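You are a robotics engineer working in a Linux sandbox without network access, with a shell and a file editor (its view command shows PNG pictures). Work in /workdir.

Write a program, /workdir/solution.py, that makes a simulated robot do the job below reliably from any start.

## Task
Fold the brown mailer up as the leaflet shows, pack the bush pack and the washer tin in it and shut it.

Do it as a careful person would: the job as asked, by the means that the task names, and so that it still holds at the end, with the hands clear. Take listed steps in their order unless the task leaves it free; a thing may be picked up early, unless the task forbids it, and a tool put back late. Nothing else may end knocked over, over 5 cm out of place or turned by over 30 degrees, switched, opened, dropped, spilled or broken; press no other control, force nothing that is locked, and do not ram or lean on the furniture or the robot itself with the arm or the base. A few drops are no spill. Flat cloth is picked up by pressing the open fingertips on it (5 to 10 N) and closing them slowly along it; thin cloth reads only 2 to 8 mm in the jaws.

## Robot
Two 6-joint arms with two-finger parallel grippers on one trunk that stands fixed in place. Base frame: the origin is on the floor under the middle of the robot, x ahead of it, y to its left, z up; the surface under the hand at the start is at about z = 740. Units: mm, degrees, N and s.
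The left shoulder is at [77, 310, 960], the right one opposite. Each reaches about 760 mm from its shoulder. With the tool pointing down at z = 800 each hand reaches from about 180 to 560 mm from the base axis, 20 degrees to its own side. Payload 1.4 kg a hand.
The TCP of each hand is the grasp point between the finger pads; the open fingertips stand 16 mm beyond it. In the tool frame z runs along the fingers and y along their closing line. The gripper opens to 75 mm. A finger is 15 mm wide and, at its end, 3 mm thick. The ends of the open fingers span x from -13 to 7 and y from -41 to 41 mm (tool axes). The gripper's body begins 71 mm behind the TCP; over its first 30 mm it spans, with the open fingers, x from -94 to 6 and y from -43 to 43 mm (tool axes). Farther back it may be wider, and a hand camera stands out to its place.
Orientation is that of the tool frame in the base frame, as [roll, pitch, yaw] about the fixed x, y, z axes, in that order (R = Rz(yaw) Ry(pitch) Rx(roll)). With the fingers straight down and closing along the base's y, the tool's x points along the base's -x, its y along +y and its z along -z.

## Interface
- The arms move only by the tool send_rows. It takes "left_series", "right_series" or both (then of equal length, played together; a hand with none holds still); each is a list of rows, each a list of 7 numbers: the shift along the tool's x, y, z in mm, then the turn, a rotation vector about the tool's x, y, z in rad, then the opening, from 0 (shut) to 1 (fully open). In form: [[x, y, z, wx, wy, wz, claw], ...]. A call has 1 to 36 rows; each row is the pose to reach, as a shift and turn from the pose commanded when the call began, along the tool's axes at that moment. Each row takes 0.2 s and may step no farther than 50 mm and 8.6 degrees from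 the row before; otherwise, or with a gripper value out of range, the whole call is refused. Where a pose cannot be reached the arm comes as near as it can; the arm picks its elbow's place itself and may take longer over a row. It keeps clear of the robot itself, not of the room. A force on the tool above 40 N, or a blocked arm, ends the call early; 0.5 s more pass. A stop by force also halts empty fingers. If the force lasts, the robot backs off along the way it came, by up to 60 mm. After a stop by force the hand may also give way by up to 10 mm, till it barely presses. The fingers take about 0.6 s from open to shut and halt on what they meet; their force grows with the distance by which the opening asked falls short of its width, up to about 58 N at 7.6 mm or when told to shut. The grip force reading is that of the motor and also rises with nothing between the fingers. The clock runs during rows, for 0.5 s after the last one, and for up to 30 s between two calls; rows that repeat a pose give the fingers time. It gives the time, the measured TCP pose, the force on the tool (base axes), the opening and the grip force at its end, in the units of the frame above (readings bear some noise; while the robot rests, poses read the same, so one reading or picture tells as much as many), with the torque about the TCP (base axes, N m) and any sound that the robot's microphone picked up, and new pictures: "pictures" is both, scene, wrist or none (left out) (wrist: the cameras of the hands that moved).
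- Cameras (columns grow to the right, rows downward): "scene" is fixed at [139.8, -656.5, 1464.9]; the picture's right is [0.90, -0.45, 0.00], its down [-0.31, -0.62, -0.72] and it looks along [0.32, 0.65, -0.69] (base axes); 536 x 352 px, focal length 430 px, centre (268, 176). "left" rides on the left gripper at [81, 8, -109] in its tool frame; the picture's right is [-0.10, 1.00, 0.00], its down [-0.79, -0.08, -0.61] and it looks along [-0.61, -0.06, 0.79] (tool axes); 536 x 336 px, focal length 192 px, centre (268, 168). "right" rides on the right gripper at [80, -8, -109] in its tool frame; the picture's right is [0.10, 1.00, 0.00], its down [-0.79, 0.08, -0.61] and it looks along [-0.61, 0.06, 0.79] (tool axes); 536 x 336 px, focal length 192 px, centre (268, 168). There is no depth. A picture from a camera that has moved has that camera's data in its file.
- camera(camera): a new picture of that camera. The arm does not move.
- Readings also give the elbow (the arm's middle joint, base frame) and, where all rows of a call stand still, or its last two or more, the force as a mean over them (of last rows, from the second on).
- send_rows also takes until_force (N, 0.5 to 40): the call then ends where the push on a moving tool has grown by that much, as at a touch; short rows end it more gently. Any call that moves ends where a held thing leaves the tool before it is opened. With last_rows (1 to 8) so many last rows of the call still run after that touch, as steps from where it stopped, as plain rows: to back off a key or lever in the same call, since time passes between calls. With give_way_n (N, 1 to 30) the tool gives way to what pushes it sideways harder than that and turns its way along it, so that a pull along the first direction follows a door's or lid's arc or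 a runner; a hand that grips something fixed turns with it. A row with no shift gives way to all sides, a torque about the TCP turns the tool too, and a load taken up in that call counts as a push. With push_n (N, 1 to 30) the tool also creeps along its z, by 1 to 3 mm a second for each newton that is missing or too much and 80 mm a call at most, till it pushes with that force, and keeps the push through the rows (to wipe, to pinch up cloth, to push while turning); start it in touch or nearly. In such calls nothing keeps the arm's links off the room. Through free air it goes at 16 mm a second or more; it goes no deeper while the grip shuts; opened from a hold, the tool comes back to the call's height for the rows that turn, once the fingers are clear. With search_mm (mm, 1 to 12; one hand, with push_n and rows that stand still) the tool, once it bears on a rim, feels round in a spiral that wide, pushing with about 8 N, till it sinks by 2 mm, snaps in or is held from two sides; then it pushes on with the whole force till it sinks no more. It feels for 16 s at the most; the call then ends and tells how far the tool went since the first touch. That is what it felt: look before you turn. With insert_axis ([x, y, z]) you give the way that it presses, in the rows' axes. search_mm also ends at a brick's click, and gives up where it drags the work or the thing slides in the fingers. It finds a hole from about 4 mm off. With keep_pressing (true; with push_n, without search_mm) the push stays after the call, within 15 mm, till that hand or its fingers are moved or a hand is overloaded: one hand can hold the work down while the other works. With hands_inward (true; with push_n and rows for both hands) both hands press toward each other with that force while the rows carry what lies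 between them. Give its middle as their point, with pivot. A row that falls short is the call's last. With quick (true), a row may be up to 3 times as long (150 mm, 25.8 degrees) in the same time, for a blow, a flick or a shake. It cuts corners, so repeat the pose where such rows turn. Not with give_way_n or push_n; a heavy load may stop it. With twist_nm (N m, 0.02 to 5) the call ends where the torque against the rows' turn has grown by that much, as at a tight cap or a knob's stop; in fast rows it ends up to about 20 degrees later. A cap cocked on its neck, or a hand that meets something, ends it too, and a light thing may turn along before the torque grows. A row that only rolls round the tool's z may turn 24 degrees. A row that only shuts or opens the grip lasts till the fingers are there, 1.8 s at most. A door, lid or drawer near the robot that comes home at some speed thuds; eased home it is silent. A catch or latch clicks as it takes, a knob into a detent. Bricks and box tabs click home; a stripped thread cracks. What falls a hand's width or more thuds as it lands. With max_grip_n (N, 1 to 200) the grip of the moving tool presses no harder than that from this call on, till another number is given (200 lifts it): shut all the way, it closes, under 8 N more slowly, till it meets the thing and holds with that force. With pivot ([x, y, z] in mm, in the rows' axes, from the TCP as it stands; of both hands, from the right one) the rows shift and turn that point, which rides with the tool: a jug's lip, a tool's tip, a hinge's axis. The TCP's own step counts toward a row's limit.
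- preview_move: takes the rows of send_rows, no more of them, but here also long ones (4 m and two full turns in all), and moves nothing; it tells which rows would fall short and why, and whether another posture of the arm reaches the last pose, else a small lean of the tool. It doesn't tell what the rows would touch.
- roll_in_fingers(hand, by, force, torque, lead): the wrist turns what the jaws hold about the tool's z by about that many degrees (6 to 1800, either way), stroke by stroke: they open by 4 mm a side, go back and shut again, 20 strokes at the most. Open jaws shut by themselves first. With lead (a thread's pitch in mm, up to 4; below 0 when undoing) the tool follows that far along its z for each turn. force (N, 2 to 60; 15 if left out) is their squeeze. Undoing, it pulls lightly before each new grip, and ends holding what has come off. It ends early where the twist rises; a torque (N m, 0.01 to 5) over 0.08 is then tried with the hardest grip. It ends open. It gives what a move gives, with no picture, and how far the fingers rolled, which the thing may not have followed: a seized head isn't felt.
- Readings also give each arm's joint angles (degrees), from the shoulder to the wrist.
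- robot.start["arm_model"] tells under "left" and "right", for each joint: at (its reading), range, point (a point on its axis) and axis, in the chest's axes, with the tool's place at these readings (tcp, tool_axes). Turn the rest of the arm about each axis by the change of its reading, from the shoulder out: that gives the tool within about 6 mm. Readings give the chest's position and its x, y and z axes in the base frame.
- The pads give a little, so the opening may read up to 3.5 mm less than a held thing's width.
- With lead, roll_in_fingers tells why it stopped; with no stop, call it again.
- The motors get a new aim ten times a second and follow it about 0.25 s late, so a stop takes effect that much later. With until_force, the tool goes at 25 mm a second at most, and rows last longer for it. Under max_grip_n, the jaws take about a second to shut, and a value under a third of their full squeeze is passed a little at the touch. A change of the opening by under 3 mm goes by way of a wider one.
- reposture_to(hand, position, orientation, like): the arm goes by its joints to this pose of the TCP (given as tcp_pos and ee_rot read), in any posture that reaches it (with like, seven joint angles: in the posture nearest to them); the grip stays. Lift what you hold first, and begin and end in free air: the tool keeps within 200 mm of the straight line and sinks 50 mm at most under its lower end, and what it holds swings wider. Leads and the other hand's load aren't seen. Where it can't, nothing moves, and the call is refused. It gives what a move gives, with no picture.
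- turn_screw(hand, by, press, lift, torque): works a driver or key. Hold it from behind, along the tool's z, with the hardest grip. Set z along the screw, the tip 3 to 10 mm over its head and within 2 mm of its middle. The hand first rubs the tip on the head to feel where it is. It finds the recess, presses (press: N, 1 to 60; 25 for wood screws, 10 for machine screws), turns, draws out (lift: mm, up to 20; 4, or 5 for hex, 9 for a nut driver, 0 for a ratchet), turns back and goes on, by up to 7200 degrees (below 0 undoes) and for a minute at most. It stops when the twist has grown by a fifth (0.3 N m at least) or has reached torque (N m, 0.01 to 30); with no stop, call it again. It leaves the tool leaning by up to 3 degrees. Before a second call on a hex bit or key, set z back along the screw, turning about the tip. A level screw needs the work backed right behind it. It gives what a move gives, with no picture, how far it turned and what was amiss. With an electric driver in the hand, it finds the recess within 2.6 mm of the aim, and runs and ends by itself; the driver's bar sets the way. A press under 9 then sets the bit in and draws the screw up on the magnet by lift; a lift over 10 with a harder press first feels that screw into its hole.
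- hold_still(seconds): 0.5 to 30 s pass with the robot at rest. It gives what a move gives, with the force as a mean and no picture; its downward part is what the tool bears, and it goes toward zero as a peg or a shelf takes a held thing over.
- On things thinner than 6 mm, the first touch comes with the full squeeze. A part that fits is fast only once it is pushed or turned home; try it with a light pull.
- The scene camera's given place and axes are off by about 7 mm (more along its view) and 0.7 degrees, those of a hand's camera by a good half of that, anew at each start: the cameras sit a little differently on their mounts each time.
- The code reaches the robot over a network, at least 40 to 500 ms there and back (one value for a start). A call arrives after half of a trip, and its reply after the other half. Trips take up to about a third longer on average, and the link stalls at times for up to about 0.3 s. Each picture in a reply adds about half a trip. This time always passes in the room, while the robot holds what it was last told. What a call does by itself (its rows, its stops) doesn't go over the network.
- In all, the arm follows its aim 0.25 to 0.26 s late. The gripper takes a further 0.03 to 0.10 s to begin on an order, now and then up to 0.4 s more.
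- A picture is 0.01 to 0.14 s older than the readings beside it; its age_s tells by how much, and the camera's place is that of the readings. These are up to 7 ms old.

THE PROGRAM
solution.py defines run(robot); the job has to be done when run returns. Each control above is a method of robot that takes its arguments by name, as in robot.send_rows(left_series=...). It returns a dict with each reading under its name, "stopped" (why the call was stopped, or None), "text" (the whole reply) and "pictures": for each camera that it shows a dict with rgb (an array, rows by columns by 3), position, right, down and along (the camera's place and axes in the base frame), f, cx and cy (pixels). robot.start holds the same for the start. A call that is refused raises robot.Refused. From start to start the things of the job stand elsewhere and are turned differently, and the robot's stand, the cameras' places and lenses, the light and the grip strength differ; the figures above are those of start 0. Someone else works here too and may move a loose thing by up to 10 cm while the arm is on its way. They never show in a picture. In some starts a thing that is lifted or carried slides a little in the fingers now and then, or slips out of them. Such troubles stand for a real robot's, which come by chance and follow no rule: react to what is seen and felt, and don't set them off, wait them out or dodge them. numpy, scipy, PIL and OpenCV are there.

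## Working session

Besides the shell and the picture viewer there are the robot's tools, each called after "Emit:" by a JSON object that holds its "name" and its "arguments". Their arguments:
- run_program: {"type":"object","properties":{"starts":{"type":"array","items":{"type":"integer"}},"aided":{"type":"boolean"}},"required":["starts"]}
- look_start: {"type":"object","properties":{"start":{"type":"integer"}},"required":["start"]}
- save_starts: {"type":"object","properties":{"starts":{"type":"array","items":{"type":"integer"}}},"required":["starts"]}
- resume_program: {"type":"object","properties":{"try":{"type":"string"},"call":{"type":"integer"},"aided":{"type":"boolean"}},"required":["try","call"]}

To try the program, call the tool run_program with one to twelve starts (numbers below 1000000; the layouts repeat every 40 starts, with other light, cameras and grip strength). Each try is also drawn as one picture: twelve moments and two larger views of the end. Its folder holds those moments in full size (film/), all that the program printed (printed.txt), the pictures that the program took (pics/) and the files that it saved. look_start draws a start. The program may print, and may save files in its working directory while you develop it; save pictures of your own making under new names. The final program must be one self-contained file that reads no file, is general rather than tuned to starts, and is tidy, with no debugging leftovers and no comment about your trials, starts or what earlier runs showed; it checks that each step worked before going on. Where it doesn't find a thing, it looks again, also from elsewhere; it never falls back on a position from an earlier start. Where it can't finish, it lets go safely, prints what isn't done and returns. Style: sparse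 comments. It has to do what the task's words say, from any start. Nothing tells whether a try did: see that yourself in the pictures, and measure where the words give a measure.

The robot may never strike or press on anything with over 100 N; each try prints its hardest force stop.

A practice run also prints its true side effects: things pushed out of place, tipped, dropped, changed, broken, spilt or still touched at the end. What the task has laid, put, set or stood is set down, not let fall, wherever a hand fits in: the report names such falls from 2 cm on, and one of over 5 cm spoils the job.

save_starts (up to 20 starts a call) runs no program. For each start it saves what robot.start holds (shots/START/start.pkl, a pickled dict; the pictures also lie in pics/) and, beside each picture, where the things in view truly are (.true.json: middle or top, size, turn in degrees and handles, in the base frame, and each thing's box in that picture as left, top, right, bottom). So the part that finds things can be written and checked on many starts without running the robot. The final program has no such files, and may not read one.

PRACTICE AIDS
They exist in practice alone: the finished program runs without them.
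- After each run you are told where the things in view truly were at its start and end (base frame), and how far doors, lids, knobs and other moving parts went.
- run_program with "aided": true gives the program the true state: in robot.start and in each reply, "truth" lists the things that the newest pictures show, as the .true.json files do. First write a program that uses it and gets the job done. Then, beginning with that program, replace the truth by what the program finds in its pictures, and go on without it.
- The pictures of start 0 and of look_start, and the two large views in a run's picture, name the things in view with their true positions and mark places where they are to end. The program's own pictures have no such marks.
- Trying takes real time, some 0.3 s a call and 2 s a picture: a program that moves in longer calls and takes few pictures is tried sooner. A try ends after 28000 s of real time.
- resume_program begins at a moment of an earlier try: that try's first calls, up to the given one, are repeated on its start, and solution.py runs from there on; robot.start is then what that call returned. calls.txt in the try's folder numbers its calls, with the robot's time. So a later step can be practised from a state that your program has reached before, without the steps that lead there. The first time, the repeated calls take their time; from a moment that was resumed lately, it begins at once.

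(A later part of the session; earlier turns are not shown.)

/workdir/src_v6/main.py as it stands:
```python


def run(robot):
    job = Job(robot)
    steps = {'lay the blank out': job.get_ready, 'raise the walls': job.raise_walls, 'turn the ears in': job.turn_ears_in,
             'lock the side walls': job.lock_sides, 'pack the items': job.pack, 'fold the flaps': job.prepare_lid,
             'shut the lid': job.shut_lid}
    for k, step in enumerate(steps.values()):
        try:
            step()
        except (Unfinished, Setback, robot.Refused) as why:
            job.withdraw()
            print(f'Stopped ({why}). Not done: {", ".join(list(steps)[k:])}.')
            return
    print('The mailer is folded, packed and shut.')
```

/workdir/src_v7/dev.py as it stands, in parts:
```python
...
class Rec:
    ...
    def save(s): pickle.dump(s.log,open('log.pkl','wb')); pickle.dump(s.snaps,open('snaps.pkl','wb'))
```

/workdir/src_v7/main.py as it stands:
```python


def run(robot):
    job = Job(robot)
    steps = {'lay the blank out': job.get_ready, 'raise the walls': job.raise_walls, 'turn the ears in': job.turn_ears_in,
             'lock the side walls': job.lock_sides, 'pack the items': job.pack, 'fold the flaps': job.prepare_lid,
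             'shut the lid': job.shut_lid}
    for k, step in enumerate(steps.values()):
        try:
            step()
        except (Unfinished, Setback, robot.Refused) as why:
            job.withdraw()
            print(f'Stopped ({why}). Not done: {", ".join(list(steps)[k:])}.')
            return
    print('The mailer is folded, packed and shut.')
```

View /workdir/v/a.png

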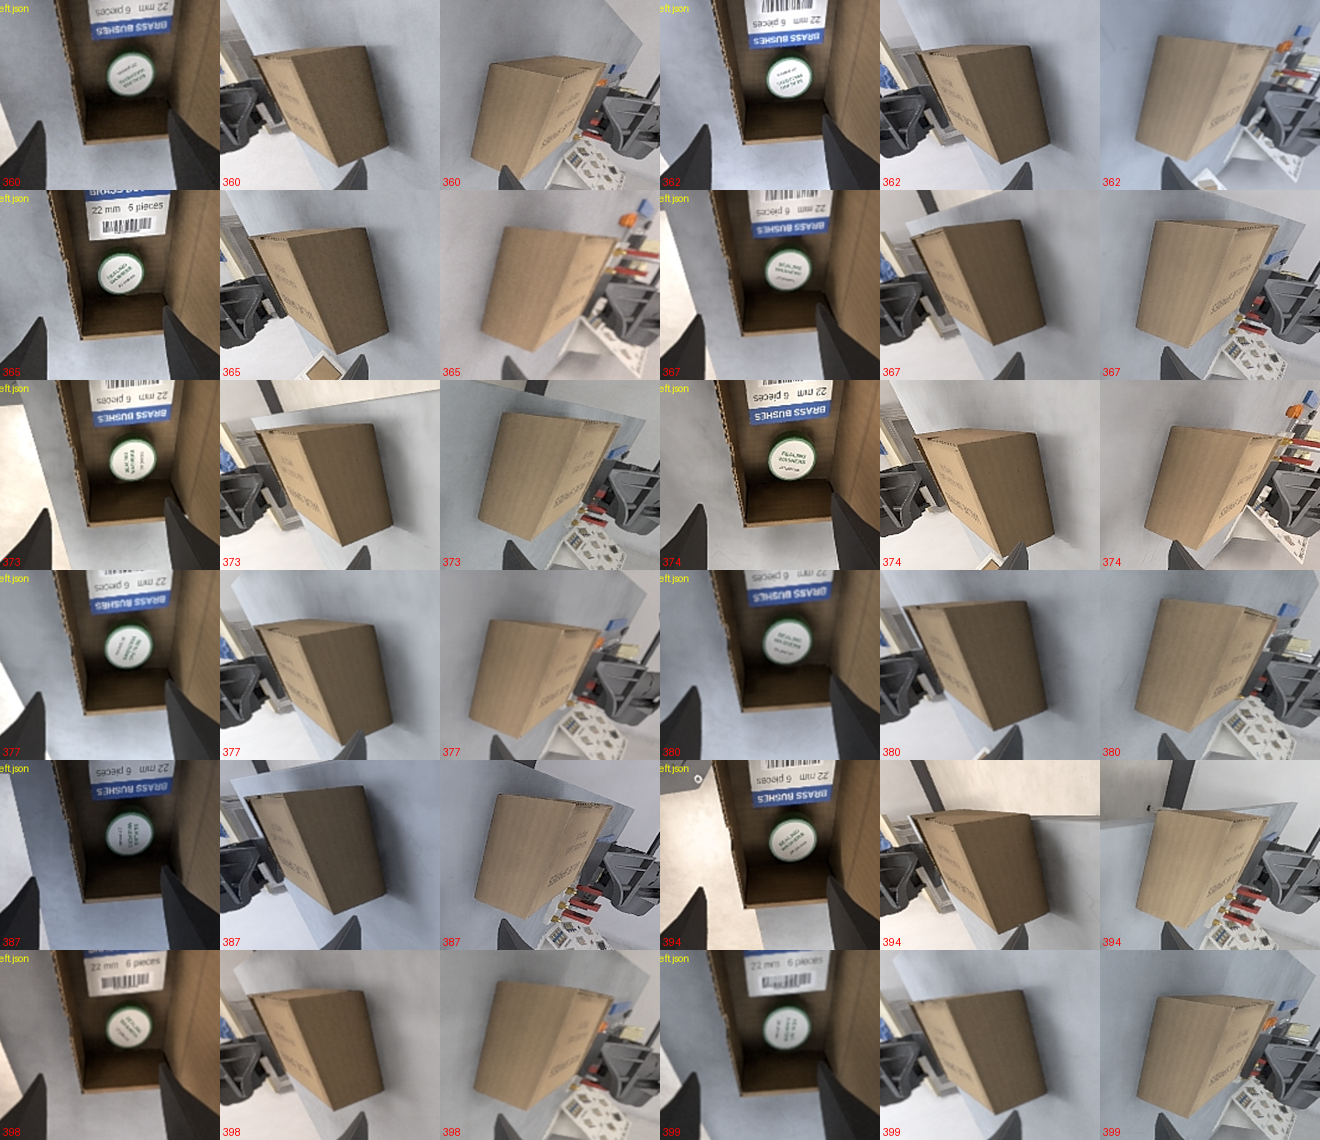

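View /workdir/runs/082_start380/film.png

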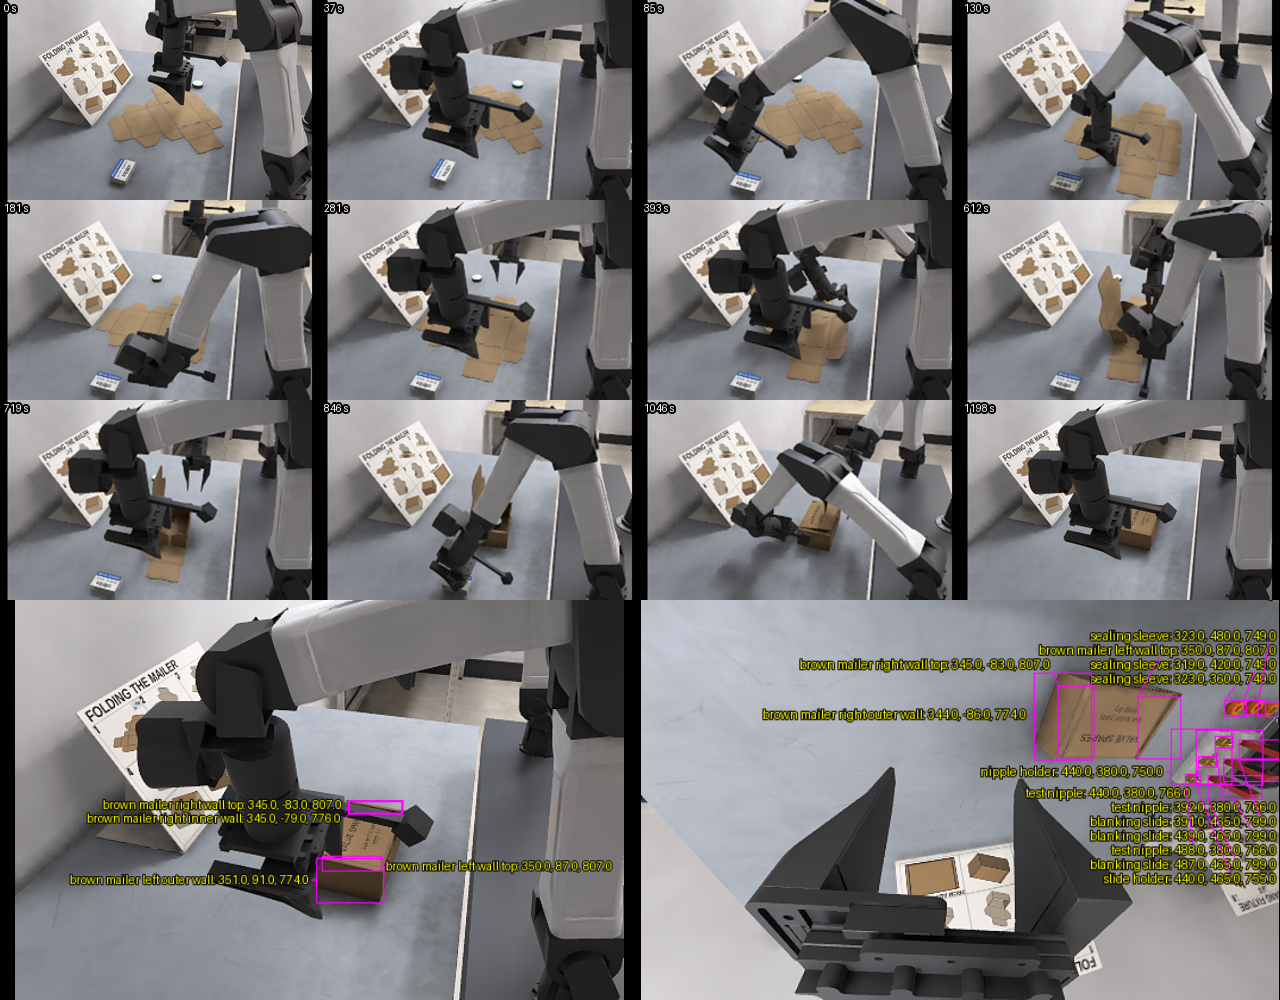

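```bash
cd /workdir && ls runs/082_start380 && ls runs/082_start380/pics | tail -24 && tail -40 runs/082_start380/calls.txt | cut -c1-200 && grep -n "def " src/fold.py src/main.py && cat peek.py
```

```text
calls.txt
film
film.png
pics
printed.txt
solution.py
598_right.json
598_right.png
599_left.json
599_left.png
607_left.json
607_left.png
608_right.json
608_right.png
614_right.json
614_right.png
615_left.json
615_left.png
622_left.json
622_left.png
623_right.json
623_right.png
629_right.json
629_right.png
631_left.json
631_left.png
638_left.json
638_left.png
639_right.json
639_right.png
543 1105.3 s hold_still
544 1110.1 s send_rows
545 1111.2 s reposture_to
546 1113.2 s send_rows
547 1114.5 s hold_still
548 1114.8 s camera
549 1115.3 s camera
550 1117.5 s send_rows
551 1118.5 s reposture_to
552 1119.5 s reposture_to
553 1122.8 s send_rows
554 1124.0 s hold_still
555 1124.3 s camera
556 1124.8 s camera
557 1128.7 s send_rows
558 1144.5 s hold_still
559 1149.3 s send_rows
560 1150.4 s reposture_to
561 1152.5 s send_rows
562 1153.8 s hold_still
563 1154.1 s camera
564 1154.6 s camera
565 1156.8 s send_rows
566 1157.8 s reposture_to
567 1158.9 s reposture_to
568 1162.1 s send_rows
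569 1163.4 s hold_still
570 1163.7 s camera
571 1164.2 s camera
572 1168.1 s send_rows
573 1183.9 s hold_still
574 1188.5 s send_rows
575 1189.6 s reposture_to
576 1191.6 s send_rows
577 1192.9 s hold_still
578 1193.2 s camera
579 1193.7 s camera
580 1195.9 s send_rows
581 1197.0 s reposture_to
582 1198.0 s reposture_to
src/fold.py:18:    def pinch_lift(self, hand, x, y, top, grip, out=0):
src/fold.py:22:        def tilted(deg, width, slide=0.0, **more):
src/fold.py:40:    def swing_lid(self, hand, top, seconds, exact=False):
src/fold.py:41:        def behind(deg, clear=0, x=56, load=0):
src/fold.py:62:    def raise_back(self, hand, other):
src/fold.py:70:    def crease_back(self, hand, other):
src/fold.py:76:    def crease_front(self, hand, other, lean, top=154):
src/fold.py:77:        def behind(deg, r, load=0, **more):
src/fold.py:95:    def pinch_front(self, hand):
src/fold.py:100:    def leave_front(self, hand):
src/fold.py:103:    def draw_to_bench(self, hand):
src/fold.py:107:    def fold_ear(self, hand, wall, start, top, seconds, leans):
src/fold.py:111:        def behind(deg, aside, **more):
src/fold.py:128:    def fold_ears(self, hand, other):
src/fold.py:137:    def square_back(self, hand, other, top):
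src/fold.py:142:    def lift_side(self, hand, other):
src/fold.py:156:    def lift_bent_side(self, hand):
src/fold.py:162:    def click_tabs(self, hand):
src/fold.py:176:    def roll_side(self, hand, other):
src/fold.py:195:    def pinch_wall(self, hand, other):
src/fold.py:203:    def press_wall(self, hand, x):
src/fold.py:208:    def stow(self, hand, name):
src/fold.py:226:    def holds(self, hand, name, area):
src/fold.py:236:    def fold_wing(self, hand, other, top=163):
src/fold.py:237:        def behind(deg, aside, **more):
src/fold.py:255:    def fold_tuck(self, hand, other, top):
src/fold.py:256:        def on_flap(deg, r=30, x=38):
src/fold.py:271:    def shut(self, hand, other):
src/fold.py:277:        def astride(lid, tuck, gap=42, aside=2, front=4.5, rear=2.5):
src/fold.py:308:    def press_lid(self, hand):
src/fold.py:314:    def square_box(self):
src/fold.py:326:    def lid_is_down(self):
src/fold.py:333:    def work(self, what, done, step, tries=3):
src/fold.py:334:        def attempt(k):
src/fold.py:340:    def fold(self, what, folds, slack, step, tries=3):
src/fold.py:342:        def attempt(k):
src/fold.py:349:    def keep_in_place(self):
src/fold.py:356:    def get_ready(self):
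src/fold.py:362:    def raise_walls(self):
src/fold.py:373:    def turn_ears_in(self):
src/fold.py:379:    def lock_sides(self):
src/fold.py:387:    def pack(self):
src/fold.py:391:    def prepare_lid(self):
src/fold.py:397:    def shut_lid(self):
src/main.py:3:def run(robot):
src=''.join(open(f'src/{m}.py').read() for m in 'kin card dev'.split())+'''
def run(robot):
    t=[]
    for c in ('left','right','scene'): t+=robot.camera(camera=c)['truth']
    print(brief(*truth_state(t,{})))
'''
open('solution.py','w').write(src)
```

```bash
cd /workdir && awk '/^def shut_lid|^def lower_lid|^def tuck|^def lid_is_down|^def press_lid|^def square_box/{f=1} f{print}' src/fold.py | head -260; cat src/main.py
```

```text
def run(robot):
    job = Job(robot)
    steps = {'lay the blank out': job.get_ready, 'raise the walls': job.raise_walls, 'turn the ears in': job.turn_ears_in,
             'lock the side walls': job.lock_sides, 'pack the items': job.pack, 'fold the flaps': job.prepare_lid,
             'shut the lid': job.shut_lid}
    for k, step in enumerate(steps.values()):
        try:
            step()
        except (Unfinished, Setback, robot.Refused) as why:
            job.withdraw()
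            print(f'Stopped ({why}). Not done: {", ".join(list(steps)[k:])}.')
            return
    print('The mailer is folded, packed and shut.')
```

```bash
cd /workdir && sed -n 200,420p src/fold.py
```

```text
        self.click_tabs(hand)
        self.leave_front(other)

    def press_wall(self, hand, x):
        self.approach(hand, x=x, y=-10, z=120, out=6, front=15, spin=90, gap=0)
        hand.to(z=76).to(step=3, z=68).to(press=6).dwell(2).to(press=13).dwell(3).to(press=0)
        self.rest(hand.to(z=120))

    def stow(self, hand, name):
        """Only one lean of the hand clears the lid; an item that had to be taken otherwise goes to a freer spot first."""
        self.take(hand, name)
        if (hand.at['front'], hand.at['out']) != (STOW_LEAN, 0):
            return self.set_aside(hand, name, self.spot(hand, footprint(self.pose)))
        slot = -28 if self.cargo.sum() * hand.s > 0 else 28
        hand.to(z=38).carry(self.pose @ frame(p=(230 * hand.s, -12, 0)))
        self.play(carrying=True)
        hand.at = dict(hand.at, x=230, y=-12)
        self.look(self.arms.other(hand))
        hand.anchor = self.pose
        hand.to(x=165).to(x=140, z=88).to(x=slot).to(y=4, z=80).to(step=15, z=20).to(step=5, z=10)
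        self.play(carrying=True)
        hand.to(gap=61).dwell(2).to(step=15, z=80).to(y=-30, z=110)
        self.play(max_grip_n=200)
        del self.loads[hand]
        self.rest(hand.to(x=200))

    def holds(self, hand, name, area):
        """Whether about that much of the box's floor is covered."""
        if self.places[name] is None:
            self.approach(hand, **dict(ABOVE, x=150, y=-50))
            view, = self.views(hand.to(x=ABOVE['x']).to(**ABOVE))
            self.rest(hand.to(y=-50).to(x=150))
            floor = block(range(-76, 77), range(-48, 49), [20])
            self.cargo = floor[view.unrolled(view.brown(), apply(self.pose, floor[None]))[0] < 0, 0]
        return len(self.cargo) > area

    def fold_wing(self, hand, other, top=163):
        def behind(deg, aside, **more):
            along, inward = arc(40, deg, aside)
            return dict(x=76.7 + along, y=61 - inward, z=125, gap=0, out=62, front=np.interp(deg, (0, 90), (0, 40)),
                        spin=-30) | more

        self.approach(other, **BESIDE_LID)
        other.to(x=100, z=205).to(step=15, x=52, z=156).to(gap=0).dwell(2)
        self.play()
        self.approach(hand, **behind(0, 25, x=200))
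        hand.to(**behind(0, 25))
        for deg in sweep(0, top, 12):
            hand.to(**behind(deg, 6))
        self.linger(8)
        for deg in sweep(top, 80, 20):
            hand.to(**behind(deg, 8))
        self.rest(hand.to(x=200, z=160))
        self.rest(other.to(gap=50).dwell(1).to(x=100, z=205).to(**BESIDE_LID))

    def fold_tuck(self, hand, other, top):
        def on_flap(deg, r=30, x=38):
            way, z = arc(r, 90 + deg)
            return dict(x=x, y=62 + way + max(0, deg) * 0.25, z=169 + z, out=60, tilt=deg)

        self.pinch_front(other)
        self.approach(hand, **BESIDE_LID)
        hand.to(x=110, z=210).to(step=15, **on_flap(-3)).to(gap=0).dwell(2)
        for deg in sweep(-3, top, 7):
            hand.to(**on_flap(deg))
        self.linger(8)
        for deg in sweep(top, 50, 7):
            hand.to(**on_flap(deg))
        self.rest(hand.to(gap=30).dwell(1).to(**on_flap(50, 70, 130)))
        self.leave_front(other)

    def shut(self, hand, other):
        """One finger curls the tuck flap in while the other brings the lid down; the other hand backs the box."""
        hinge = 54 + arc(65, self.angle('back wall'))[0]
        lean, curl = self.angle('back wall') + self.angle('lid') - 90, self.angle('tuck flap')
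        start, lag = max(12, lean + 8), np.zeros(2)

        def astride(lid, tuck, gap=42, aside=2, front=4.5, rear=2.5):
            tilt = np.interp(lid, (18, 30, 42, 68), (8, 12, 18, 34))
            along, down = way_of(90 + lid), way_of(90 + lid + tuck)
            r = 38 if gap > 42 else np.linalg.solve(np.c_[-down, -along], 39 * way_of(tilt))[0]
            y, z = (np.interp(lid, (0, 25), (hinge, 54.5)), 66.2) + lag + (
                104.7 * along + r * down + aside * way_of(lid + tuck))
            force = front * way_of(lid + tuck) + rear * way_of(lid)
            return dict(x=0, y=y, z=z, gap=gap, off=gap / 2, out=24, tilt=tilt, spin=90, fy=-force[0], press=force[1],
                        bear=0.5)

        self.approach(other, x=170, y=82, z=70, out=56, front=-10, gap=0)
        other.to(x=110, z=25).to(x=26).to(y=hinge + 5)
        self.play()
        self.approach(hand, **astride(lean, curl, 62, 2, 0, 0) | dict(x=140, z=235))
        hand.to(x=0, z=225).to(step=15, **astride(lean, curl, 62, 6, 0, 0))
        for tuck in sweep(curl, 108, 20):
            hand.to(step=10, **astride(np.interp(tuck, (70, 108), (lean, start)), tuck, 62, rear=0))
        for lid in (*sweep(start, 68, 9), 68):
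            hand.to(step=10, **astride(lid, 112))
            self.play()
            lag = np.clip(0.3 * lag + 0.7 * ((hand.at['y'], hand.at['z']) - self.arms.tip(hand)[1:]), (-28, -18), 5)
        y, z = vec(hand.at['y'], hand.at['z']) + 42 * way_of(34)
        hand.at = dict(hand.at, y=y, z=z, off=-21, bear=-0.5)
        hand.to(gap=OPEN, off=-OPEN / 2, tilt=10, z=z - 9, y=y - 3, fy=-1, press=4, bear=1, step=6, turn=4)
        self.play()
        hand.to(step=4, y=-18, z=66, fy=0, press=12).to(step=2, y=-30)
        self.linger(12)
        hand.to(step=4, z=80, press=0).to(z=150)
        self.play()
        self.rest(hand, other.to(y=80).to(x=120).to(x=180, z=100))

    def press_lid(self, hand):
        self.approach(hand, x=0, y=-25, z=150, out=15, spin=90, gap=0)
        hand.to(z=110).to(step=4, z=66, press=12)
        self.linger(15)
        self.rest(hand.to(step=4, z=80, press=0).to(z=150))

    def square_box(self):
        """The flap going in spreads the front and back walls, so a hand behind each presses them together."""
        for hand in self.hands:
            self.approach(hand, x=170, y=-85 * hand.s, z=130, out=48, spin=90, tilt=10 * hand.s, gap=0)
            hand.to(x=14, z=95).to(z=53)
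            self.play()
        for hand in self.hands:
            hand.to(step=4, y=-68 * hand.s).to(step=1.5, y=-60 * hand.s, fy=5 * hand.s)
        self.linger(8)
        self.rest(*(hand.to(step=3, y=-80 * hand.s, fy=0).to(z=95).to(x=170, z=130) for hand in self.hands))
        self.squared = True

    def lid_is_down(self):
        self.look(*(hand.to(x=200, y=0, z=45, out=50) for hand in self.hands), changed=('lid',))
        self.rest(*self.hands)
        return self.angle('back wall') + self.angle('lid') > 170


class Job(Folder):
    def work(self, what, done, step, tries=3):
        def attempt(k):
            self.keep_in_place()
            step(k)

        self.achieve(what, done, attempt, tries)

    def fold(self, what, folds, slack, step, tries=3):
        """Repeats the step till the folds are seen within slack of their angles."""
        def attempt(k):
            step(k)
            for fold, deg in folds.items():
                self.expect(deg, fold)

        self.work(what, lambda: np.all(self.inspect(*folds) + slack > list(folds.values())), attempt, tries)

    def keep_in_place(self):
        if self.angle('front wall') < 65:
            self.lay_out(self.slack)
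        elif self.angle('lid') < 12:
            self.achieve('bring the box back', lambda: self.lies_in_place(self.slack),
                         lambda _: self.draw_to_bench(self.left if self.state[1] > 0 else self.right))

    def get_ready(self):
        self.achieve('find the blank', lambda: self.table is not None, lambda _: self.survey())
        self.choose_bench(294, 372)
        self.lay_out(12)
        self.work('see the blank from close by', lambda: self.studied, lambda _: self.study())

    def raise_walls(self):
        left, right = self.hands
        self.work('lift the back wall', lambda: self.inspect('back wall', 'base').sum() > 8,
                  lambda k: self.pinch_lift(right, 95, 43.7 + NUDGES[k], 48, 16), len(NUDGES))
        self.fold('raise the back wall', {'back wall': 48, 'base': 0}, 15, lambda _: self.raise_back(right, left))
        self.choose_bench(180, 380)
        self.fold('lift the front wall', {'front wall': 14}, 5,
                  lambda k: self.pinch_lift(right, 74, NUDGES[k] - 46.5, 42, 10, 5), len(NUDGES))
        self.fold('stand the back wall up', {'back wall': 85}, 8, lambda _: self.crease_back(right, left))
        self.fold('stand the front wall up', {'front wall': 85}, 10, lambda k: self.crease_front(right, left, 14 - 3 * k))

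    def turn_ears_in(self):
        for hand, other in self.pairs:
            self.fold(f'fold the {hand.name} ears in', {f'{hand.name} back ear': 85, f'{hand.name} front ear': 90}, 25,
                      lambda _: self.fold_ears(hand, other))
        self.fold('square the back wall', {'back wall': 86}, 4, lambda k: self.square_back(*self.hands, 100 + 4 * k))

    def lock_sides(self):
        for hand, other in self.pairs:
            locked = {f'{hand.name} {part}': deg for part, deg in SIDE_WALL.items()}
            self.fold(f'roll the {hand.name} wall in', locked, (12, 90, 90), lambda _: self.roll_side(hand, other), 4)
            self.expect([*locked.values(), 90, 90], *locked, hand.name + ' front ear', hand.name + ' back ear')
            self.work(f'click the {hand.name} tabs home', lambda: self.arms.clicks >= 2,
                      lambda k: self.pinch_wall(hand, other) if k % 2 else self.press_wall(hand, 80 - NUDGES[k // 2]), 9)

    def pack(self):
        for hand, name, area in zip((self.right, self.left), ITEMS, (1100, 4000)):
            self.work(f'pack the {name}', lambda: self.holds(hand, name, area), lambda _: self.stow(hand, name), 7)

    def prepare_lid(self):
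        for hand, other in self.pairs:
            self.fold(f'fold the {hand.name} lid wing', {f'{hand.name} lid wing': 91}, 10,
                      lambda _: self.fold_wing(hand, other))
        self.fold('fold the tuck flap', {'tuck flap': 48}, 12, lambda k: self.fold_tuck(self.right, self.left, 76 + 4 * k))

    def shut_lid(self):
        self.choose_bench(226, 358)
        self.fold('tuck the lid in', {'lid': 92, 'tuck flap': 88}, 24, lambda _: self.shut(self.right, self.left), 4)
        self.achieve('press the lid home', self.lid_is_down, lambda _: self.press_lid(self.right))
        self.achieve('square the box', lambda: self.squared and self.inspect('back wall')[0] > 85 and self.lid_is_down(),
                     lambda _: self.square_box())
```

```bash
cd /workdir && python3 -c "
from PIL import Image
import glob
ims=[]
for s in (380,377):
    fs=sorted(glob.glob(f'runs/082_start{s}/pics/*.png'))[-2:]
    ims+= [Image.open(f).crop((120,20,420,260)).resize((750,600),Image.LANCZOS) for f in fs]
W=Image.new('RGB',(1500,1200))
for i,m in enumerate(ims): W.paste(m,((i%2)*750,(i//2)*600))
W.save('v/b.png')
"; cat src/watch.py
```

```text
HOME = upright(372, 0)
MIDDLE = vec(0, 45, 0)
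SURVEY = ((260, -70, 260, 0, 4, 0), (400, -40, 250, -10, 15, -15), (370, 70, 270, 0, 42, 0), (200, 30, 270, 5, 30, 0),
          (200, 0, 200, 25, 10, 40), (170, 0, 220, 10, 0, 100), (190, -60, 200, 25, 0, -40))
CLOSE_UPS = ((200, -12, 70, 50, 25, 0), (90, -12, 90, 60, 25, 0), (100, 40, 125, 62, 20, -30), (70, 70, 140, 50, 10, 0),
             (84, -12, 70, 0, 25, 0), (30, -20, 130, 0, 15, 20), (95, 60, 70, 0, 5, 90), (60, -60, 70, 0, 0, 90),
             (-30, -70, 70, 25, 16, 90), (0, 0, 150, 24, 20, 90), (40, -54, 70, 42, 0, 90), (110, -40, 70, 50, 0, 90),
             (90, 40, 70, 40, 22, 128), (190, 0, 90, 30, 0, 90))


def waypoint(values):
    return dict(zip(('x', 'y', 'z', 'out', 'front', 'spin'), values))


def indices(folds):
    return [3 + FOLDS.index(fold) for fold in folds]


class Unfinished(Exception):
    """The job cannot go on."""


class Watcher:
    """Keeps track of the mailer and the items with the hands' cameras."""

    def __init__(self, robot):
        self.arms = Arms(robot, HOME)
        self.left, self.right = self.hands = self.arms.hands
        self.pairs = (self.hands[::-1], self.hands)
        self.state, self.table, self.places, self.seen = None, None, {}, (None,)
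        self.studied, self.squared = False, False

    @property
    def pose(self):
        return upright(*self.state[:3])

    def angle(self, fold):
        return self.state[indices([fold])[0]]

    def expect(self, deg, *folds):
        self.state[indices(folds)] = deg

    def play(self, **options):
        self.arms.play(**options)

    def linger(self, seconds):
        self.play()
        self.arms.wait(seconds)

    def park(self, hand):
        self.play()
        hand.anchor = HOME
        self.arms.jump(hand, **REST)

    def rest(self, *hands):
        for hand in hands:
            hand.to(**REST)
        for hand in hands:
            self.park(hand)

    def views(self, *hands):
        self.play()
        if self.seen[0] is not self.arms.reply or self.seen[1] != hands:
            self.arms.wait(0.5)
            self.seen = self.arms.reply, hands, [View(self.arms, hand) for hand in hands]
        return list(self.seen[2])

    def calibrate(self, views, reaches):
        self.state, trims, share = fit_mailer(views, self.state, np.r_[30, 30, 10, [0] * len(FOLDS)], TRIM_SPREAD, reaches)
        if share < 0.7:
            raise Setback('the blank is not clearly seen')
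        for hand in self.hands:
            hand.trim = trims[hand]

    def tour(self):
        views = []
        for values in SURVEY:
            for hand in self.hands:
                hand.to(**waypoint(values))
            views += self.views(*self.hands)
        self.rest(*self.hands)
        return views

    def survey(self):
        for hand in sorted(self.hands, key=lambda hand: -abs(self.arms.reading(hand)[1, 3])):
            self.arms.jump(hand)
        views = self.tour()
        for k in range(2):
            fit_mount(views[k::2])
            learn_table_tint(views[k::2])
        self.state = find_blank(views)
        self.calibrate(views, (25, 20, 14, 8, 4, 3, 3))
        self.places = {name: find_item(views, name) for name in ITEMS}
        self.table = Table(views, self.pose, self.places.values())

    def study(self):
        """Learns each arm's errors in the postures that the folding takes."""
        views = self.views(*self.hands)
        for hand in self.hands:
            for values in CLOSE_UPS:
                views += self.views(hand.to(**waypoint(values)))
            self.rest(hand)
        self.calibrate(views, (14, 8, 4, 3, 3))
        self.studied = True

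    def look(self, *hands, changed=()):
        """Updates the mailer's state; the changed folds may stand at any angle."""
        views = self.views(*hands) if hands else self.tour()
        state, share = track(views, self.state, indices(changed))
        if share < 0.4:
            raise Setback('the mailer is not clearly seen')
        kept = [0, 1, 2] + indices((*changed, 'back wall', 'front wall', 'lid'))
        self.state[kept] = state[kept]

    def inspect(self, *folds):
        try:
            self.look(*self.hands, changed=folds)
        except Setback:
            self.look(changed=folds)
        return vec(*map(self.angle, folds))
```

View /workdir/v/b.png

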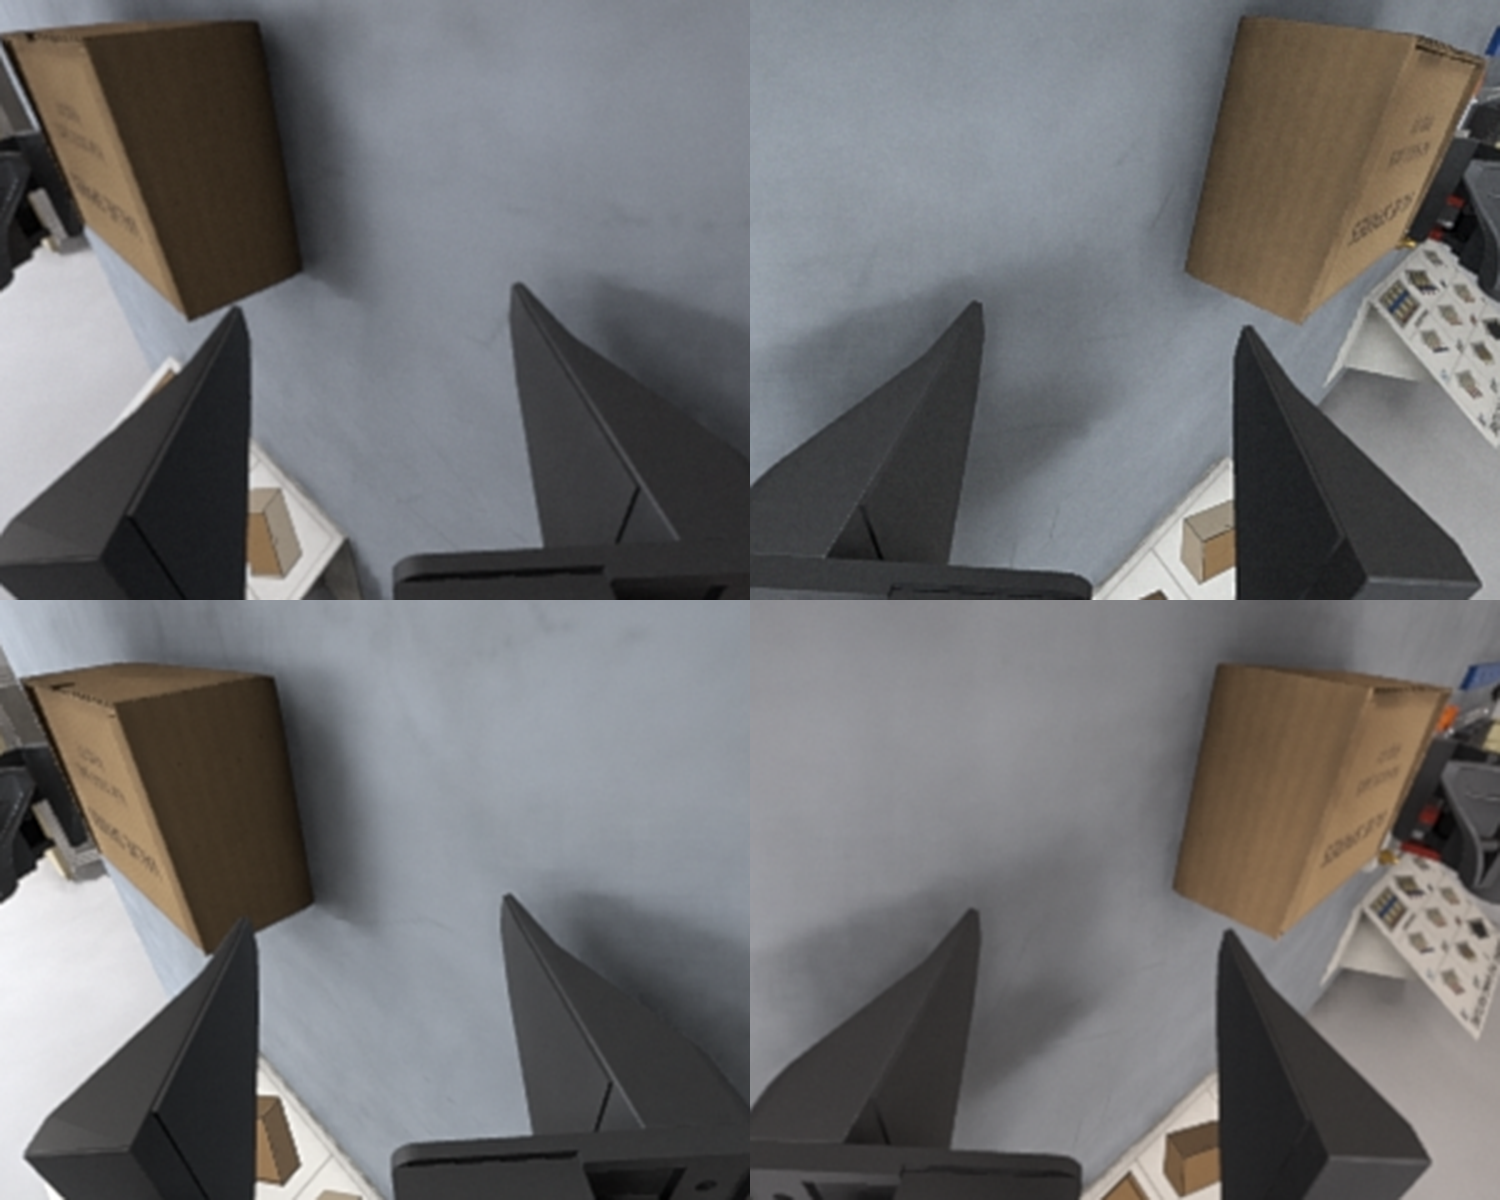

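```bash
cd /workdir && python3 peek.py && cat src/vision.py && cat src/dev.py mk.py
```

```text
TABLE = 740.0
FOLDS = list(PANELS)
# The two fingers' outlines as the left camera sees them, from their inner faces.
FINGER_RIMS = (
    vec((-43.5, -24, -61.7), (5.6, -24.4, -61.5), (7.6, -22.5, -55), (7.4, -5.6, -14.4), (7.1, -1.1, 11),
        (16.6, -1.1, 18.8), (15.4, -0.8, 23.3), (-9.7, 0.6, 12.8), (-48.6, -1.1, -35.3)),
    vec((5.8, -33.9, -70.8), (4.9, -34.9, -64.6), (6.9, -31.9, -64.2), (5.3, -10.9, -63.1), (-30.1, 0.9, -14.5),
        (-6, 0.4, 15.4), (2.6, 0.6, 16.4), (7.2, 2.2, 11), (7.4, 7, -14.6), (7.6, 21.4, -49.4), (4.4, 24.5, -51.9),
        (3.4, 25.1, -69), (-51, 26.3, -68)))


def solve(residual, x, centre, sigma, scale, rounds=2):
    """Robust least squares; sigma is each value's spread about centre, and 0 holds it fixed."""
    free, x = np.flatnonzero(sigma), np.array(x, float)
    for _ in range(rounds):
        r = residual(x)
        J = np.array([(residual(x + 0.01 * e) - r) / 0.01 for e in np.eye(len(x))[free]]).T
        step, pull = np.zeros(len(free)), 1 / sigma[free] ** 2
        for _ in range(6):
            weighted = J.T / (scale ** 2 + (r + J @ step) ** 2) / 4
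            step = np.linalg.solve(weighted @ J + np.diag(pull), pull * (centre - x)[free] - weighted @ r)
        x[free] += step
    return x


def dotted(corners, step):
    """Points along a polyline and its direction at each."""
    points, ways = [], []
    for a, b in zip(corners, corners[1:]):
        n = max(1, int(np.linalg.norm(b - a) / step))
        points += [a + (b - a) * (k + 0.5) / n for k in range(n)]
        ways += [unit(b - a)] * n
    return np.array(points), np.array(ways)


def block(xs, ys, zs):
    return vec(*[(x, y, z) for x in xs for y in ys for z in zs])


def gripper_solids(gap):
    finger = np.vstack([block((-88, 7), (0, 26), (-71, -55)), block((-8, 7), (0, 3), (16,))]) + Y * gap / 2
    return [finger, finger * (1, -1, 1), block((-94, 7), (-48, 48), (-93, -62)), block((-74, 0), (-36, 36), (-200, -93))]


CAMERA_SOLID = block((0, 106), (-16, 16), (-140, -95))


def part_ahead(eye, solid):
    """Corners of that part of a convex solid which lies before the camera."""
    depth = apply(eye, solid)[:, 2] - 5
    cuts = [a + (b - a) * p / (p - q) for (a, p), (b, q) in product(zip(solid, depth), repeat=2) if p > 0 >= q]
    return vec(*solid[depth > 0], *cuts)


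def sample(image, uv):
    uv = uv.astype(np.float32)
    return cv2.remap(image, uv[..., 0], uv[..., 1], cv2.INTER_LINEAR, borderValue=(np.nan,) * 3)


def falling_edges(image, uv, normal, reach, span=1.5):
    """Where the image falls most steeply along each normal, and by how much."""
    along, k = np.arange(-reach - span - 0.5, reach + span + 0.6, 0.5), int(4 * span)
    profile = sample(image, uv[:, None] + normal[:, None] * along[:, None])
    fall, along = np.nan_to_num(profile[:, :-k] - profile[:, k:]), along[:-k] + span
    best = 1 + (fall * (1 - 0.3 * (along / reach) ** 2))[:, 1:-1].argmax(1)
    a, b, c = (fall[np.arange(len(uv)), best + i] for i in (-1, 0, 1))
    shift = along[best] + 0.5 * np.clip(0.5 * (c - a) / np.maximum(2 * b - a - c, 1e-6), -1, 1)
    return uv + normal * shift[:, None], b * (a > 0) * (c > 0)


OUTLINES = [vec(*[(x, y, 0) for x, y in panel[3]]) for panel in PANELS.values()]
RIMS = [dotted(np.vstack([outline, outline[:1]]), 5) for outline in OUTLINES]
RIM, RIM_WAY = (np.vstack(part) for part in zip(*RIMS))
RIM_PANEL = np.concatenate([[i] * len(points) for i, (points, _) in enumerate(RIMS)])


def upright(x, y, turn=-90.0):
    return frame(rot(Z, turn), (x, y, TABLE))


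def frames_of(state):
    """The mailer's state is x, y, turn and then the angles of its folds."""
    return np.array(list(panel_frames(upright(*state[:3]), dict(zip(FOLDS, state[3:]))).values()))


def on_panels(frames, panel, points):
    return np.einsum('nij,nj->ni', frames[panel, :3, :3], points) + frames[panel, :3, 3]


def rim_of(state):
    return on_panels(frames_of(state), RIM_PANEL, RIM)


class View:
    """A picture of a hand's camera with the readings that go with it."""

    def __init__(self, arms, hand):
        picture = arms.picture(hand)
        self.hand, self.joints, self.gap = hand, arms.joints(hand), arms.opening(hand)
        self.f, self.centre = picture['f'], vec(picture['cx'], picture['cy']) - 0.5
        self.rgb = np.asarray(picture['rgb'], np.float32)
        if hand.mount is None:
            R = Rotation.from_matrix(np.transpose([picture[k] for k in ('right', 'down', 'along')])).as_matrix()
            hand.mount = inv(arms.reading(hand)) @ frame(R, picture['position'])
        other = arms.other(hand)
        T, _, points = chain(other.name, arms.joints(other) + other.trim[:6])
        cube = block(*[(-50, 50)] * 3)
        solids = [apply(T, s) for s in gripper_solids(arms.opening(other)) + [CAMERA_SOLID]]
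        solids += [np.vstack([a + cube, b + cube]) for a, b in zip(points[2:4], points[3:5])]
        solids += [apply(hand.true_tool(self.joints, hand.trim), s) for s in gripper_solids(self.gap)]
        eye, hidden = self.eye(), np.zeros(self.rgb.shape[:2], np.uint8)
        for solid in filter(len, (part_ahead(eye, solid) for solid in solids)):
            cv2.fillConvexPoly(hidden, cv2.convexHull(self.project(eye, solid).astype(np.int32)), 1)
        self.light = np.log(cv2.GaussianBlur(self.rgb, (0, 0), 0.7) + 8)
        self.light[cv2.dilate(hidden, np.ones((11, 11))) > 0] = np.nan
        self.tint = self.light[..., 0] - self.light[..., 2]

    def brown(self):
        return np.nan_to_num(np.clip((self.tint - self.hand.table_tint - 0.27) / 0.12, -1, 1))

    def eye(self, trim=None):
        trim = self.hand.trim if trim is None else trim
        return inv(self.hand.true_tool(self.joints, trim) @ frame(p=trim[23:26]) @ self.hand.mount)

    def project(self, eye, points):
        p = apply(eye, points)
        return p[..., :2] / np.maximum(p[..., 2:], 5) * self.f + self.centre

    def normals(self, eye, points, ways):
        uv = self.project(eye, points)
        along = self.project(eye, points + ways) - uv
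        return uv, along[:, ::-1] * (1, -1) / (np.linalg.norm(along, axis=1, keepdims=True) + 1e-9)

    def unrolled(self, image, points):
        return sample(image, self.project(self.eye(), points))

    def silhouette(self, eye, frames):
        mask = np.zeros(self.tint.shape, np.uint8)
        for T, outline in zip(frames, OUTLINES):
            cv2.fillPoly(mask, [(16 * self.project(eye @ T, outline + Z * THICK / 2)).astype(np.int32)], 1, shift=4)
        return mask

    def card_edges(self, eye, frames, reach):
        """Points of the model's outline, each with the edge that the picture shows there."""
        points = on_panels(frames, RIM_PANEL, RIM)
        uv, normal = self.normals(eye, points, on_panels(frames, RIM_PANEL, RIM + RIM_WAY) - points)

        def outward(shift):
            return ((self.project(eye, on_panels(frames, RIM_PANEL, RIM + shift)) - uv) * normal).sum(1, keepdims=True)

        normal *= np.sign(outward(np.cross(RIM_WAY, Z)))
        rim = RIM + THICK * Z * (outward(Z) > 0)
        uv = self.project(eye, on_panels(frames, RIM_PANEL, rim))
        mask = self.silhouette(eye, frames).astype(np.float32)
        outer = sample(mask, uv[:, None] + normal[:, None] * vec(2, 3.5, 5)[:, None]).sum(1) < 0.3
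        outer &= (apply(eye, points)[:, 2] > 40) & np.isfinite(sample(self.tint, uv[None])[0])
        found, fall = falling_edges(self.tint, uv, normal, reach)
        use = outer & (fall > 0.13)
        return RIM_PANEL[use], rim[use], found[use], normal[use], outer.sum()


def fit_mount(views):
    """Places the camera on its gripper by the outline of the open fingers."""
    view, hand = views[0], views[0].hand
    dark = -np.sqrt(np.mean([v.rgb.max(2) for v in views], 0))
    rims = [dotted((rim + side * Y * view.gap / 2) * (1, -hand.s, 1), 3) for side, rim in zip((-1, 1), FINGER_RIMS)]
    points, ways = (np.vstack(part) for part in zip(*rims))

    def eye(x):
        return inv(hand.mount @ frame(expm(np.radians(x[:3])), x[3:]))

    x = np.zeros(6)
    for reach in (22, 14, 8, 4, 3):
        uv, normal = view.normals(eye(x), points, -hand.s * ways)
        found, fall = falling_edges(dark, uv, normal, reach, 1)
        x = solve(lambda x: ((view.project(eye(x), points) - found) * normal).sum(1)[fall > 0.8],
                  x, 0, vec(0.25, 0.25, 0.25, 3, 3, 5), reach / 8)
    hand.mount = inv(eye(x))


def grid(xs, ys, z=0.0):
    x, y = np.meshgrid(xs, ys, indexing='ij')
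    return np.stack([x, y, np.full(x.shape, TABLE + z)], -1)


def learn_table_tint(views):
    middle = grid(np.arange(330, 560, 5), np.arange(-350, 350, 5))
    tints = np.concatenate([view.unrolled(view.tint, middle).ravel() for view in views])
    views[0].hand.table_tint = float(np.median(tints[tints < np.nanpercentile(tints, 10) + 0.15]))


def best_match(evidence, points, stamp, turns):
    """Score, place and turn at which stamp(turn) fits the evidence best."""
    best = (-np.inf,)
    for turn in turns:
        weights = stamp(turn).astype(np.float32)
        score = cv2.filter2D(evidence, -1, weights / abs(weights).sum(), borderType=cv2.BORDER_CONSTANT)
        best = max(best, (score.max(), *points.reshape(-1, 3)[score.argmax(), :2], turn))
    return best


def find_blank(views):
    def stamp(turn):
        mask = np.zeros((111, 111), np.uint8)
        for outline in OUTLINES:
            cv2.fillPoly(mask, [np.round(outline @ rot(Z, turn).T / 6 + 55)[:, 1::-1].astype(np.int32)], 1)
        return 2.0 * mask - cv2.dilate(mask, np.ones((13, 13)))

    points = grid(np.arange(60, 850, 6), np.arange(-700, 700, 6))
    evidence = sum(np.nan_to_num(view.unrolled(view.brown(), points)) for view in views)
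    return np.r_[best_match(np.tanh(evidence / 3), points, stamp, range(-270, 90, 4))[1:], np.zeros(len(FOLDS))]


def fit_mailer(views, state, spread, trim_spread, reaches):
    """Fits the model's outline to the views; gives its state, both hands' trims and the share that fits."""
    hands, n = list(dict.fromkeys(view.hand for view in views)), len(state)
    x, centre = np.concatenate([state] + [hand.trim for hand in hands]), np.r_[state, np.tile(USUAL_TRIM, len(hands))]

    def trim(x, hand):
        return x[n:].reshape(len(hands), -1)[hands.index(hand)]

    def residual(x):
        frames, parts = frames_of(x[:n]), []
        for view, (panel, rim, found, normal, _) in zip(views, edges):
            t = trim(x, view.hand)
            parts.append(((view.project(view.eye(t), on_panels(frames, panel, rim)) - found) * normal).sum(1) + t[26])
        return np.concatenate(parts)

    for reach in reaches:
        edges = [view.card_edges(view.eye(trim(x, view.hand)), frames_of(x[:n]), reach) for view in views]
        x = solve(residual, x, centre, np.concatenate([spread] + [trim_spread] * len(hands)), reach / 6, 1)
    share = (abs(residual(x)) < 1.5).sum() / max(sum(edge[4] for edge in edges), 40)
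    return x[:n], {hand: trim(x, hand) for hand in hands}, share


def track(views, state, changed):
    """Follows the mailer from its last state; gives the new one and the share of its outline that fits."""
    seen = [(view, view.eye(), view.brown()) for view in views]
    spread = np.r_[10, 10, 4, 0.1, np.clip(abs(state[4:]), 1, 4)]
    spread[changed] = 10

    def agreement(state):
        frames = frames_of(state)
        return sum(brown[view.silhouette(eye, frames) > 0].sum() for view, eye, brown in seen)

    def refined(state):
        state = state.copy()
        for i in changed:
            least, trust = (-40, 0.5) if FOLDS[i - 3].endswith('ear') else (0, 3)
            state[i] = max(range(least, 126, 5), key=lambda deg: agreement(
                np.r_[state[:i], deg, state[i + 1:]]) - trust * abs(deg - state[i]))
        return fit_mailer(views, state, spread, 0 * TRIM_SPREAD, (12, 8, 5, 3, 3))[::2]

    def placed(turn):
        frames = frames_of(np.r_[state[:2], turn, state[3:]])
        shifts = grid(*[np.arange(-132, 133, 8)] * 2, -TABLE).reshape(-1, 1, 3)
        points = on_panels(frames, RIM_PANEL[::4], (RIM + 4 * np.cross(Z, RIM_WAY))[::4]) + shifts
        score = sum(np.nansum(view.unrolled(brown, points), 1) for view, _, brown in seen)
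        return score.max(), *(state[:2] + shifts[score.argmax(), 0, :2]), turn

    result = refined(state)
    if result[1] < 0.65:
        place = max(map(placed, state[2] + np.arange(-45, 46, 5)))[1:]
        result = max(result, refined(np.r_[place, state[3:]]), key=lambda result: result[1])
    return result

# ---------------- development harness ----------------
from scipy.optimize import least_squares
import pickle, base64, traceback
np.set_printoptions(precision=1, suppress=True, linewidth=200)
LOCAL={'outer wall':((121,0),(88.2,0)),'wall top':((156.8,0),(153.3,0)),'inner wall':((192.1,0),(160.1,0)),'front ear':((108.8,-85.1),(84.8,-87.3)),
 'back ear':((108.8,85.1),(84.8,87.3)),'lid wing':((100.8,171.6),(76.7,170))}
LOCAL={**{sd+k:[(s*x,y) for x,y in v] for sd,s in (('right ',1),('left ',-1)) for k,v in LOCAL.items()},
 'front wall':((0,-86.2),(0,-54)),'back wall':((0,86.6),(0,54)),'lid':((0,171.4),(0,118.8)),'tuck flap':((0,252.6),(0,223.5))}
def short(n): return {'base':'Ba','front wall':'F','back wall':'B','lid':'Lid','tuck flap':'Tk'}.get(n) or n[0]+{'outer wall':'O','wall top':'T','inner wall':'I','front ear':'fe','back ear':'be','lid wing':'W'}[n.split(' ',1)[1]]
def truth_state(truth,angles):
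    T={t['name'][13:]:t for t in truth if t['name'].startswith('brown mailer')}
    angles=dict(angles,**{n:t['now'] for n,t in T.items() if 'now' in t})
    if '' not in T: return None,angles
    m=T['']; F=panel_frames(np.eye(4),dict.fromkeys(PANELS,0)|angles); A=[(0,0,1.4)]; B=[m['centre']]
    for n,t in T.items():
        k=n
        while k in PANELS and k in T: k=PANELS[k][0]
        if k in ('base',None): A+=[apply(F[n],(*p,1.4)) for p in LOCAL[n]]; B+=[t['centre'],t['pivot']]
    A,B=np.array(A),np.array(B)
    P=lambda x:frame(expm(np.radians([x[4],x[5],0]))@rot(Z,x[3]),x[:3])
    flat=m['tilt']==0
    o=least_squares(lambda x:np.r_[(apply(P(x),A)-B).ravel(),x[3]-m['yaw'],x[4:]*(3 if flat else .1),np.hypot(*x[4:])-m['tilt'],(x[2]-740)*flat*3],np.r_[m['centre'],m['yaw'],.01,.01])
    return P(o.x),angles
def brief(pose,angles):
    return ('(%.1f %.1f %.1f y%.1f t%.0f) '%(*(pose[:3,3]-(0,0,740)),np.degrees(np.arctan2(pose[1,0],pose[0,0])),np.degrees(np.arccos(min(1,pose[2,2])))) if pose is not None else '')+' '.join('%s%.0f'%(short(n),angles[n]) for n in PANELS if abs(angles.get(n,0))>=1.5)
OUT=open('out.txt','w')
def note(*a): OUT.write(' '.join(str(x) for x in a)+'\n'); OUT.flush()
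class Rec:
    def __init__(s,robot,n=0):
        s.r=robot; s.start=robot.start; s.Refused=robot.Refused; s.n=n-1; s.log=[]; s.truth=[]; s.snaps={}; s.keep(robot.start,'start',{})
    def keep(s,r,name,k):
        s.n+=1
        if name!='camera': s.truth=[]
        s.truth=s.truth+list(r.get('truth') or [])*bool(r.get('pictures'))
        s.log.append(dict(r,n=s.n,call=name,args=k,pictures={c:{a:b for a,b in p.items() if a!='rgb'} for c,p in (r.get('pictures') or {}).items()}))
        x=[l for l in r['text'].split('\n') if l and not l.startswith(('left_','right_','chest','time','taken','stops so far')) and 'joints allow' not in l]
        if x: note('  !',s.n,' | '.join(x)[:130])
        return r
    def __getattr__(s,name):
        f=getattr(s.r,name)
        return lambda **k:s.keep(f(**k),name,k)
    def save(s): pickle.dump(s.log,open('log.pkl','wb')); pickle.dump(s.snaps,open('snaps.pkl','wb'))
# python3 mk.py [run:call] step step ...   (+step: log the truth after each move)
import sys,pickle,base64,subprocess
from lg import rundir
a=sys.argv[1:]; snap=b''
if a[0][0].isdigit():
    r,c=a.pop(0).split(':'); R=rundir(r); S=pickle.load(open(R+'snaps.pkl','rb')); c=int(c); print(R)
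    d=pickle.loads(S[max(n for n in S if n<=c)])
    if c not in S: d['me']['state']=[l['look']['after'] for l in pickle.load(open(R+'log.pkl','rb')) if 'look' in l and l['n']<=c][-1]
    snap=pickle.dumps(dict(d,n=c))
src=''.join(open(f'src/{m}.py').read() for m in 'kin card arms vision items push watch move fold dev aided'.split())+f'\nSNAP={base64.b64encode(snap)!r}\nSTEPS={a!r}\n'
open('solution.py','w').write(src); exec(compile(src,'solution.py','exec'),{})
```

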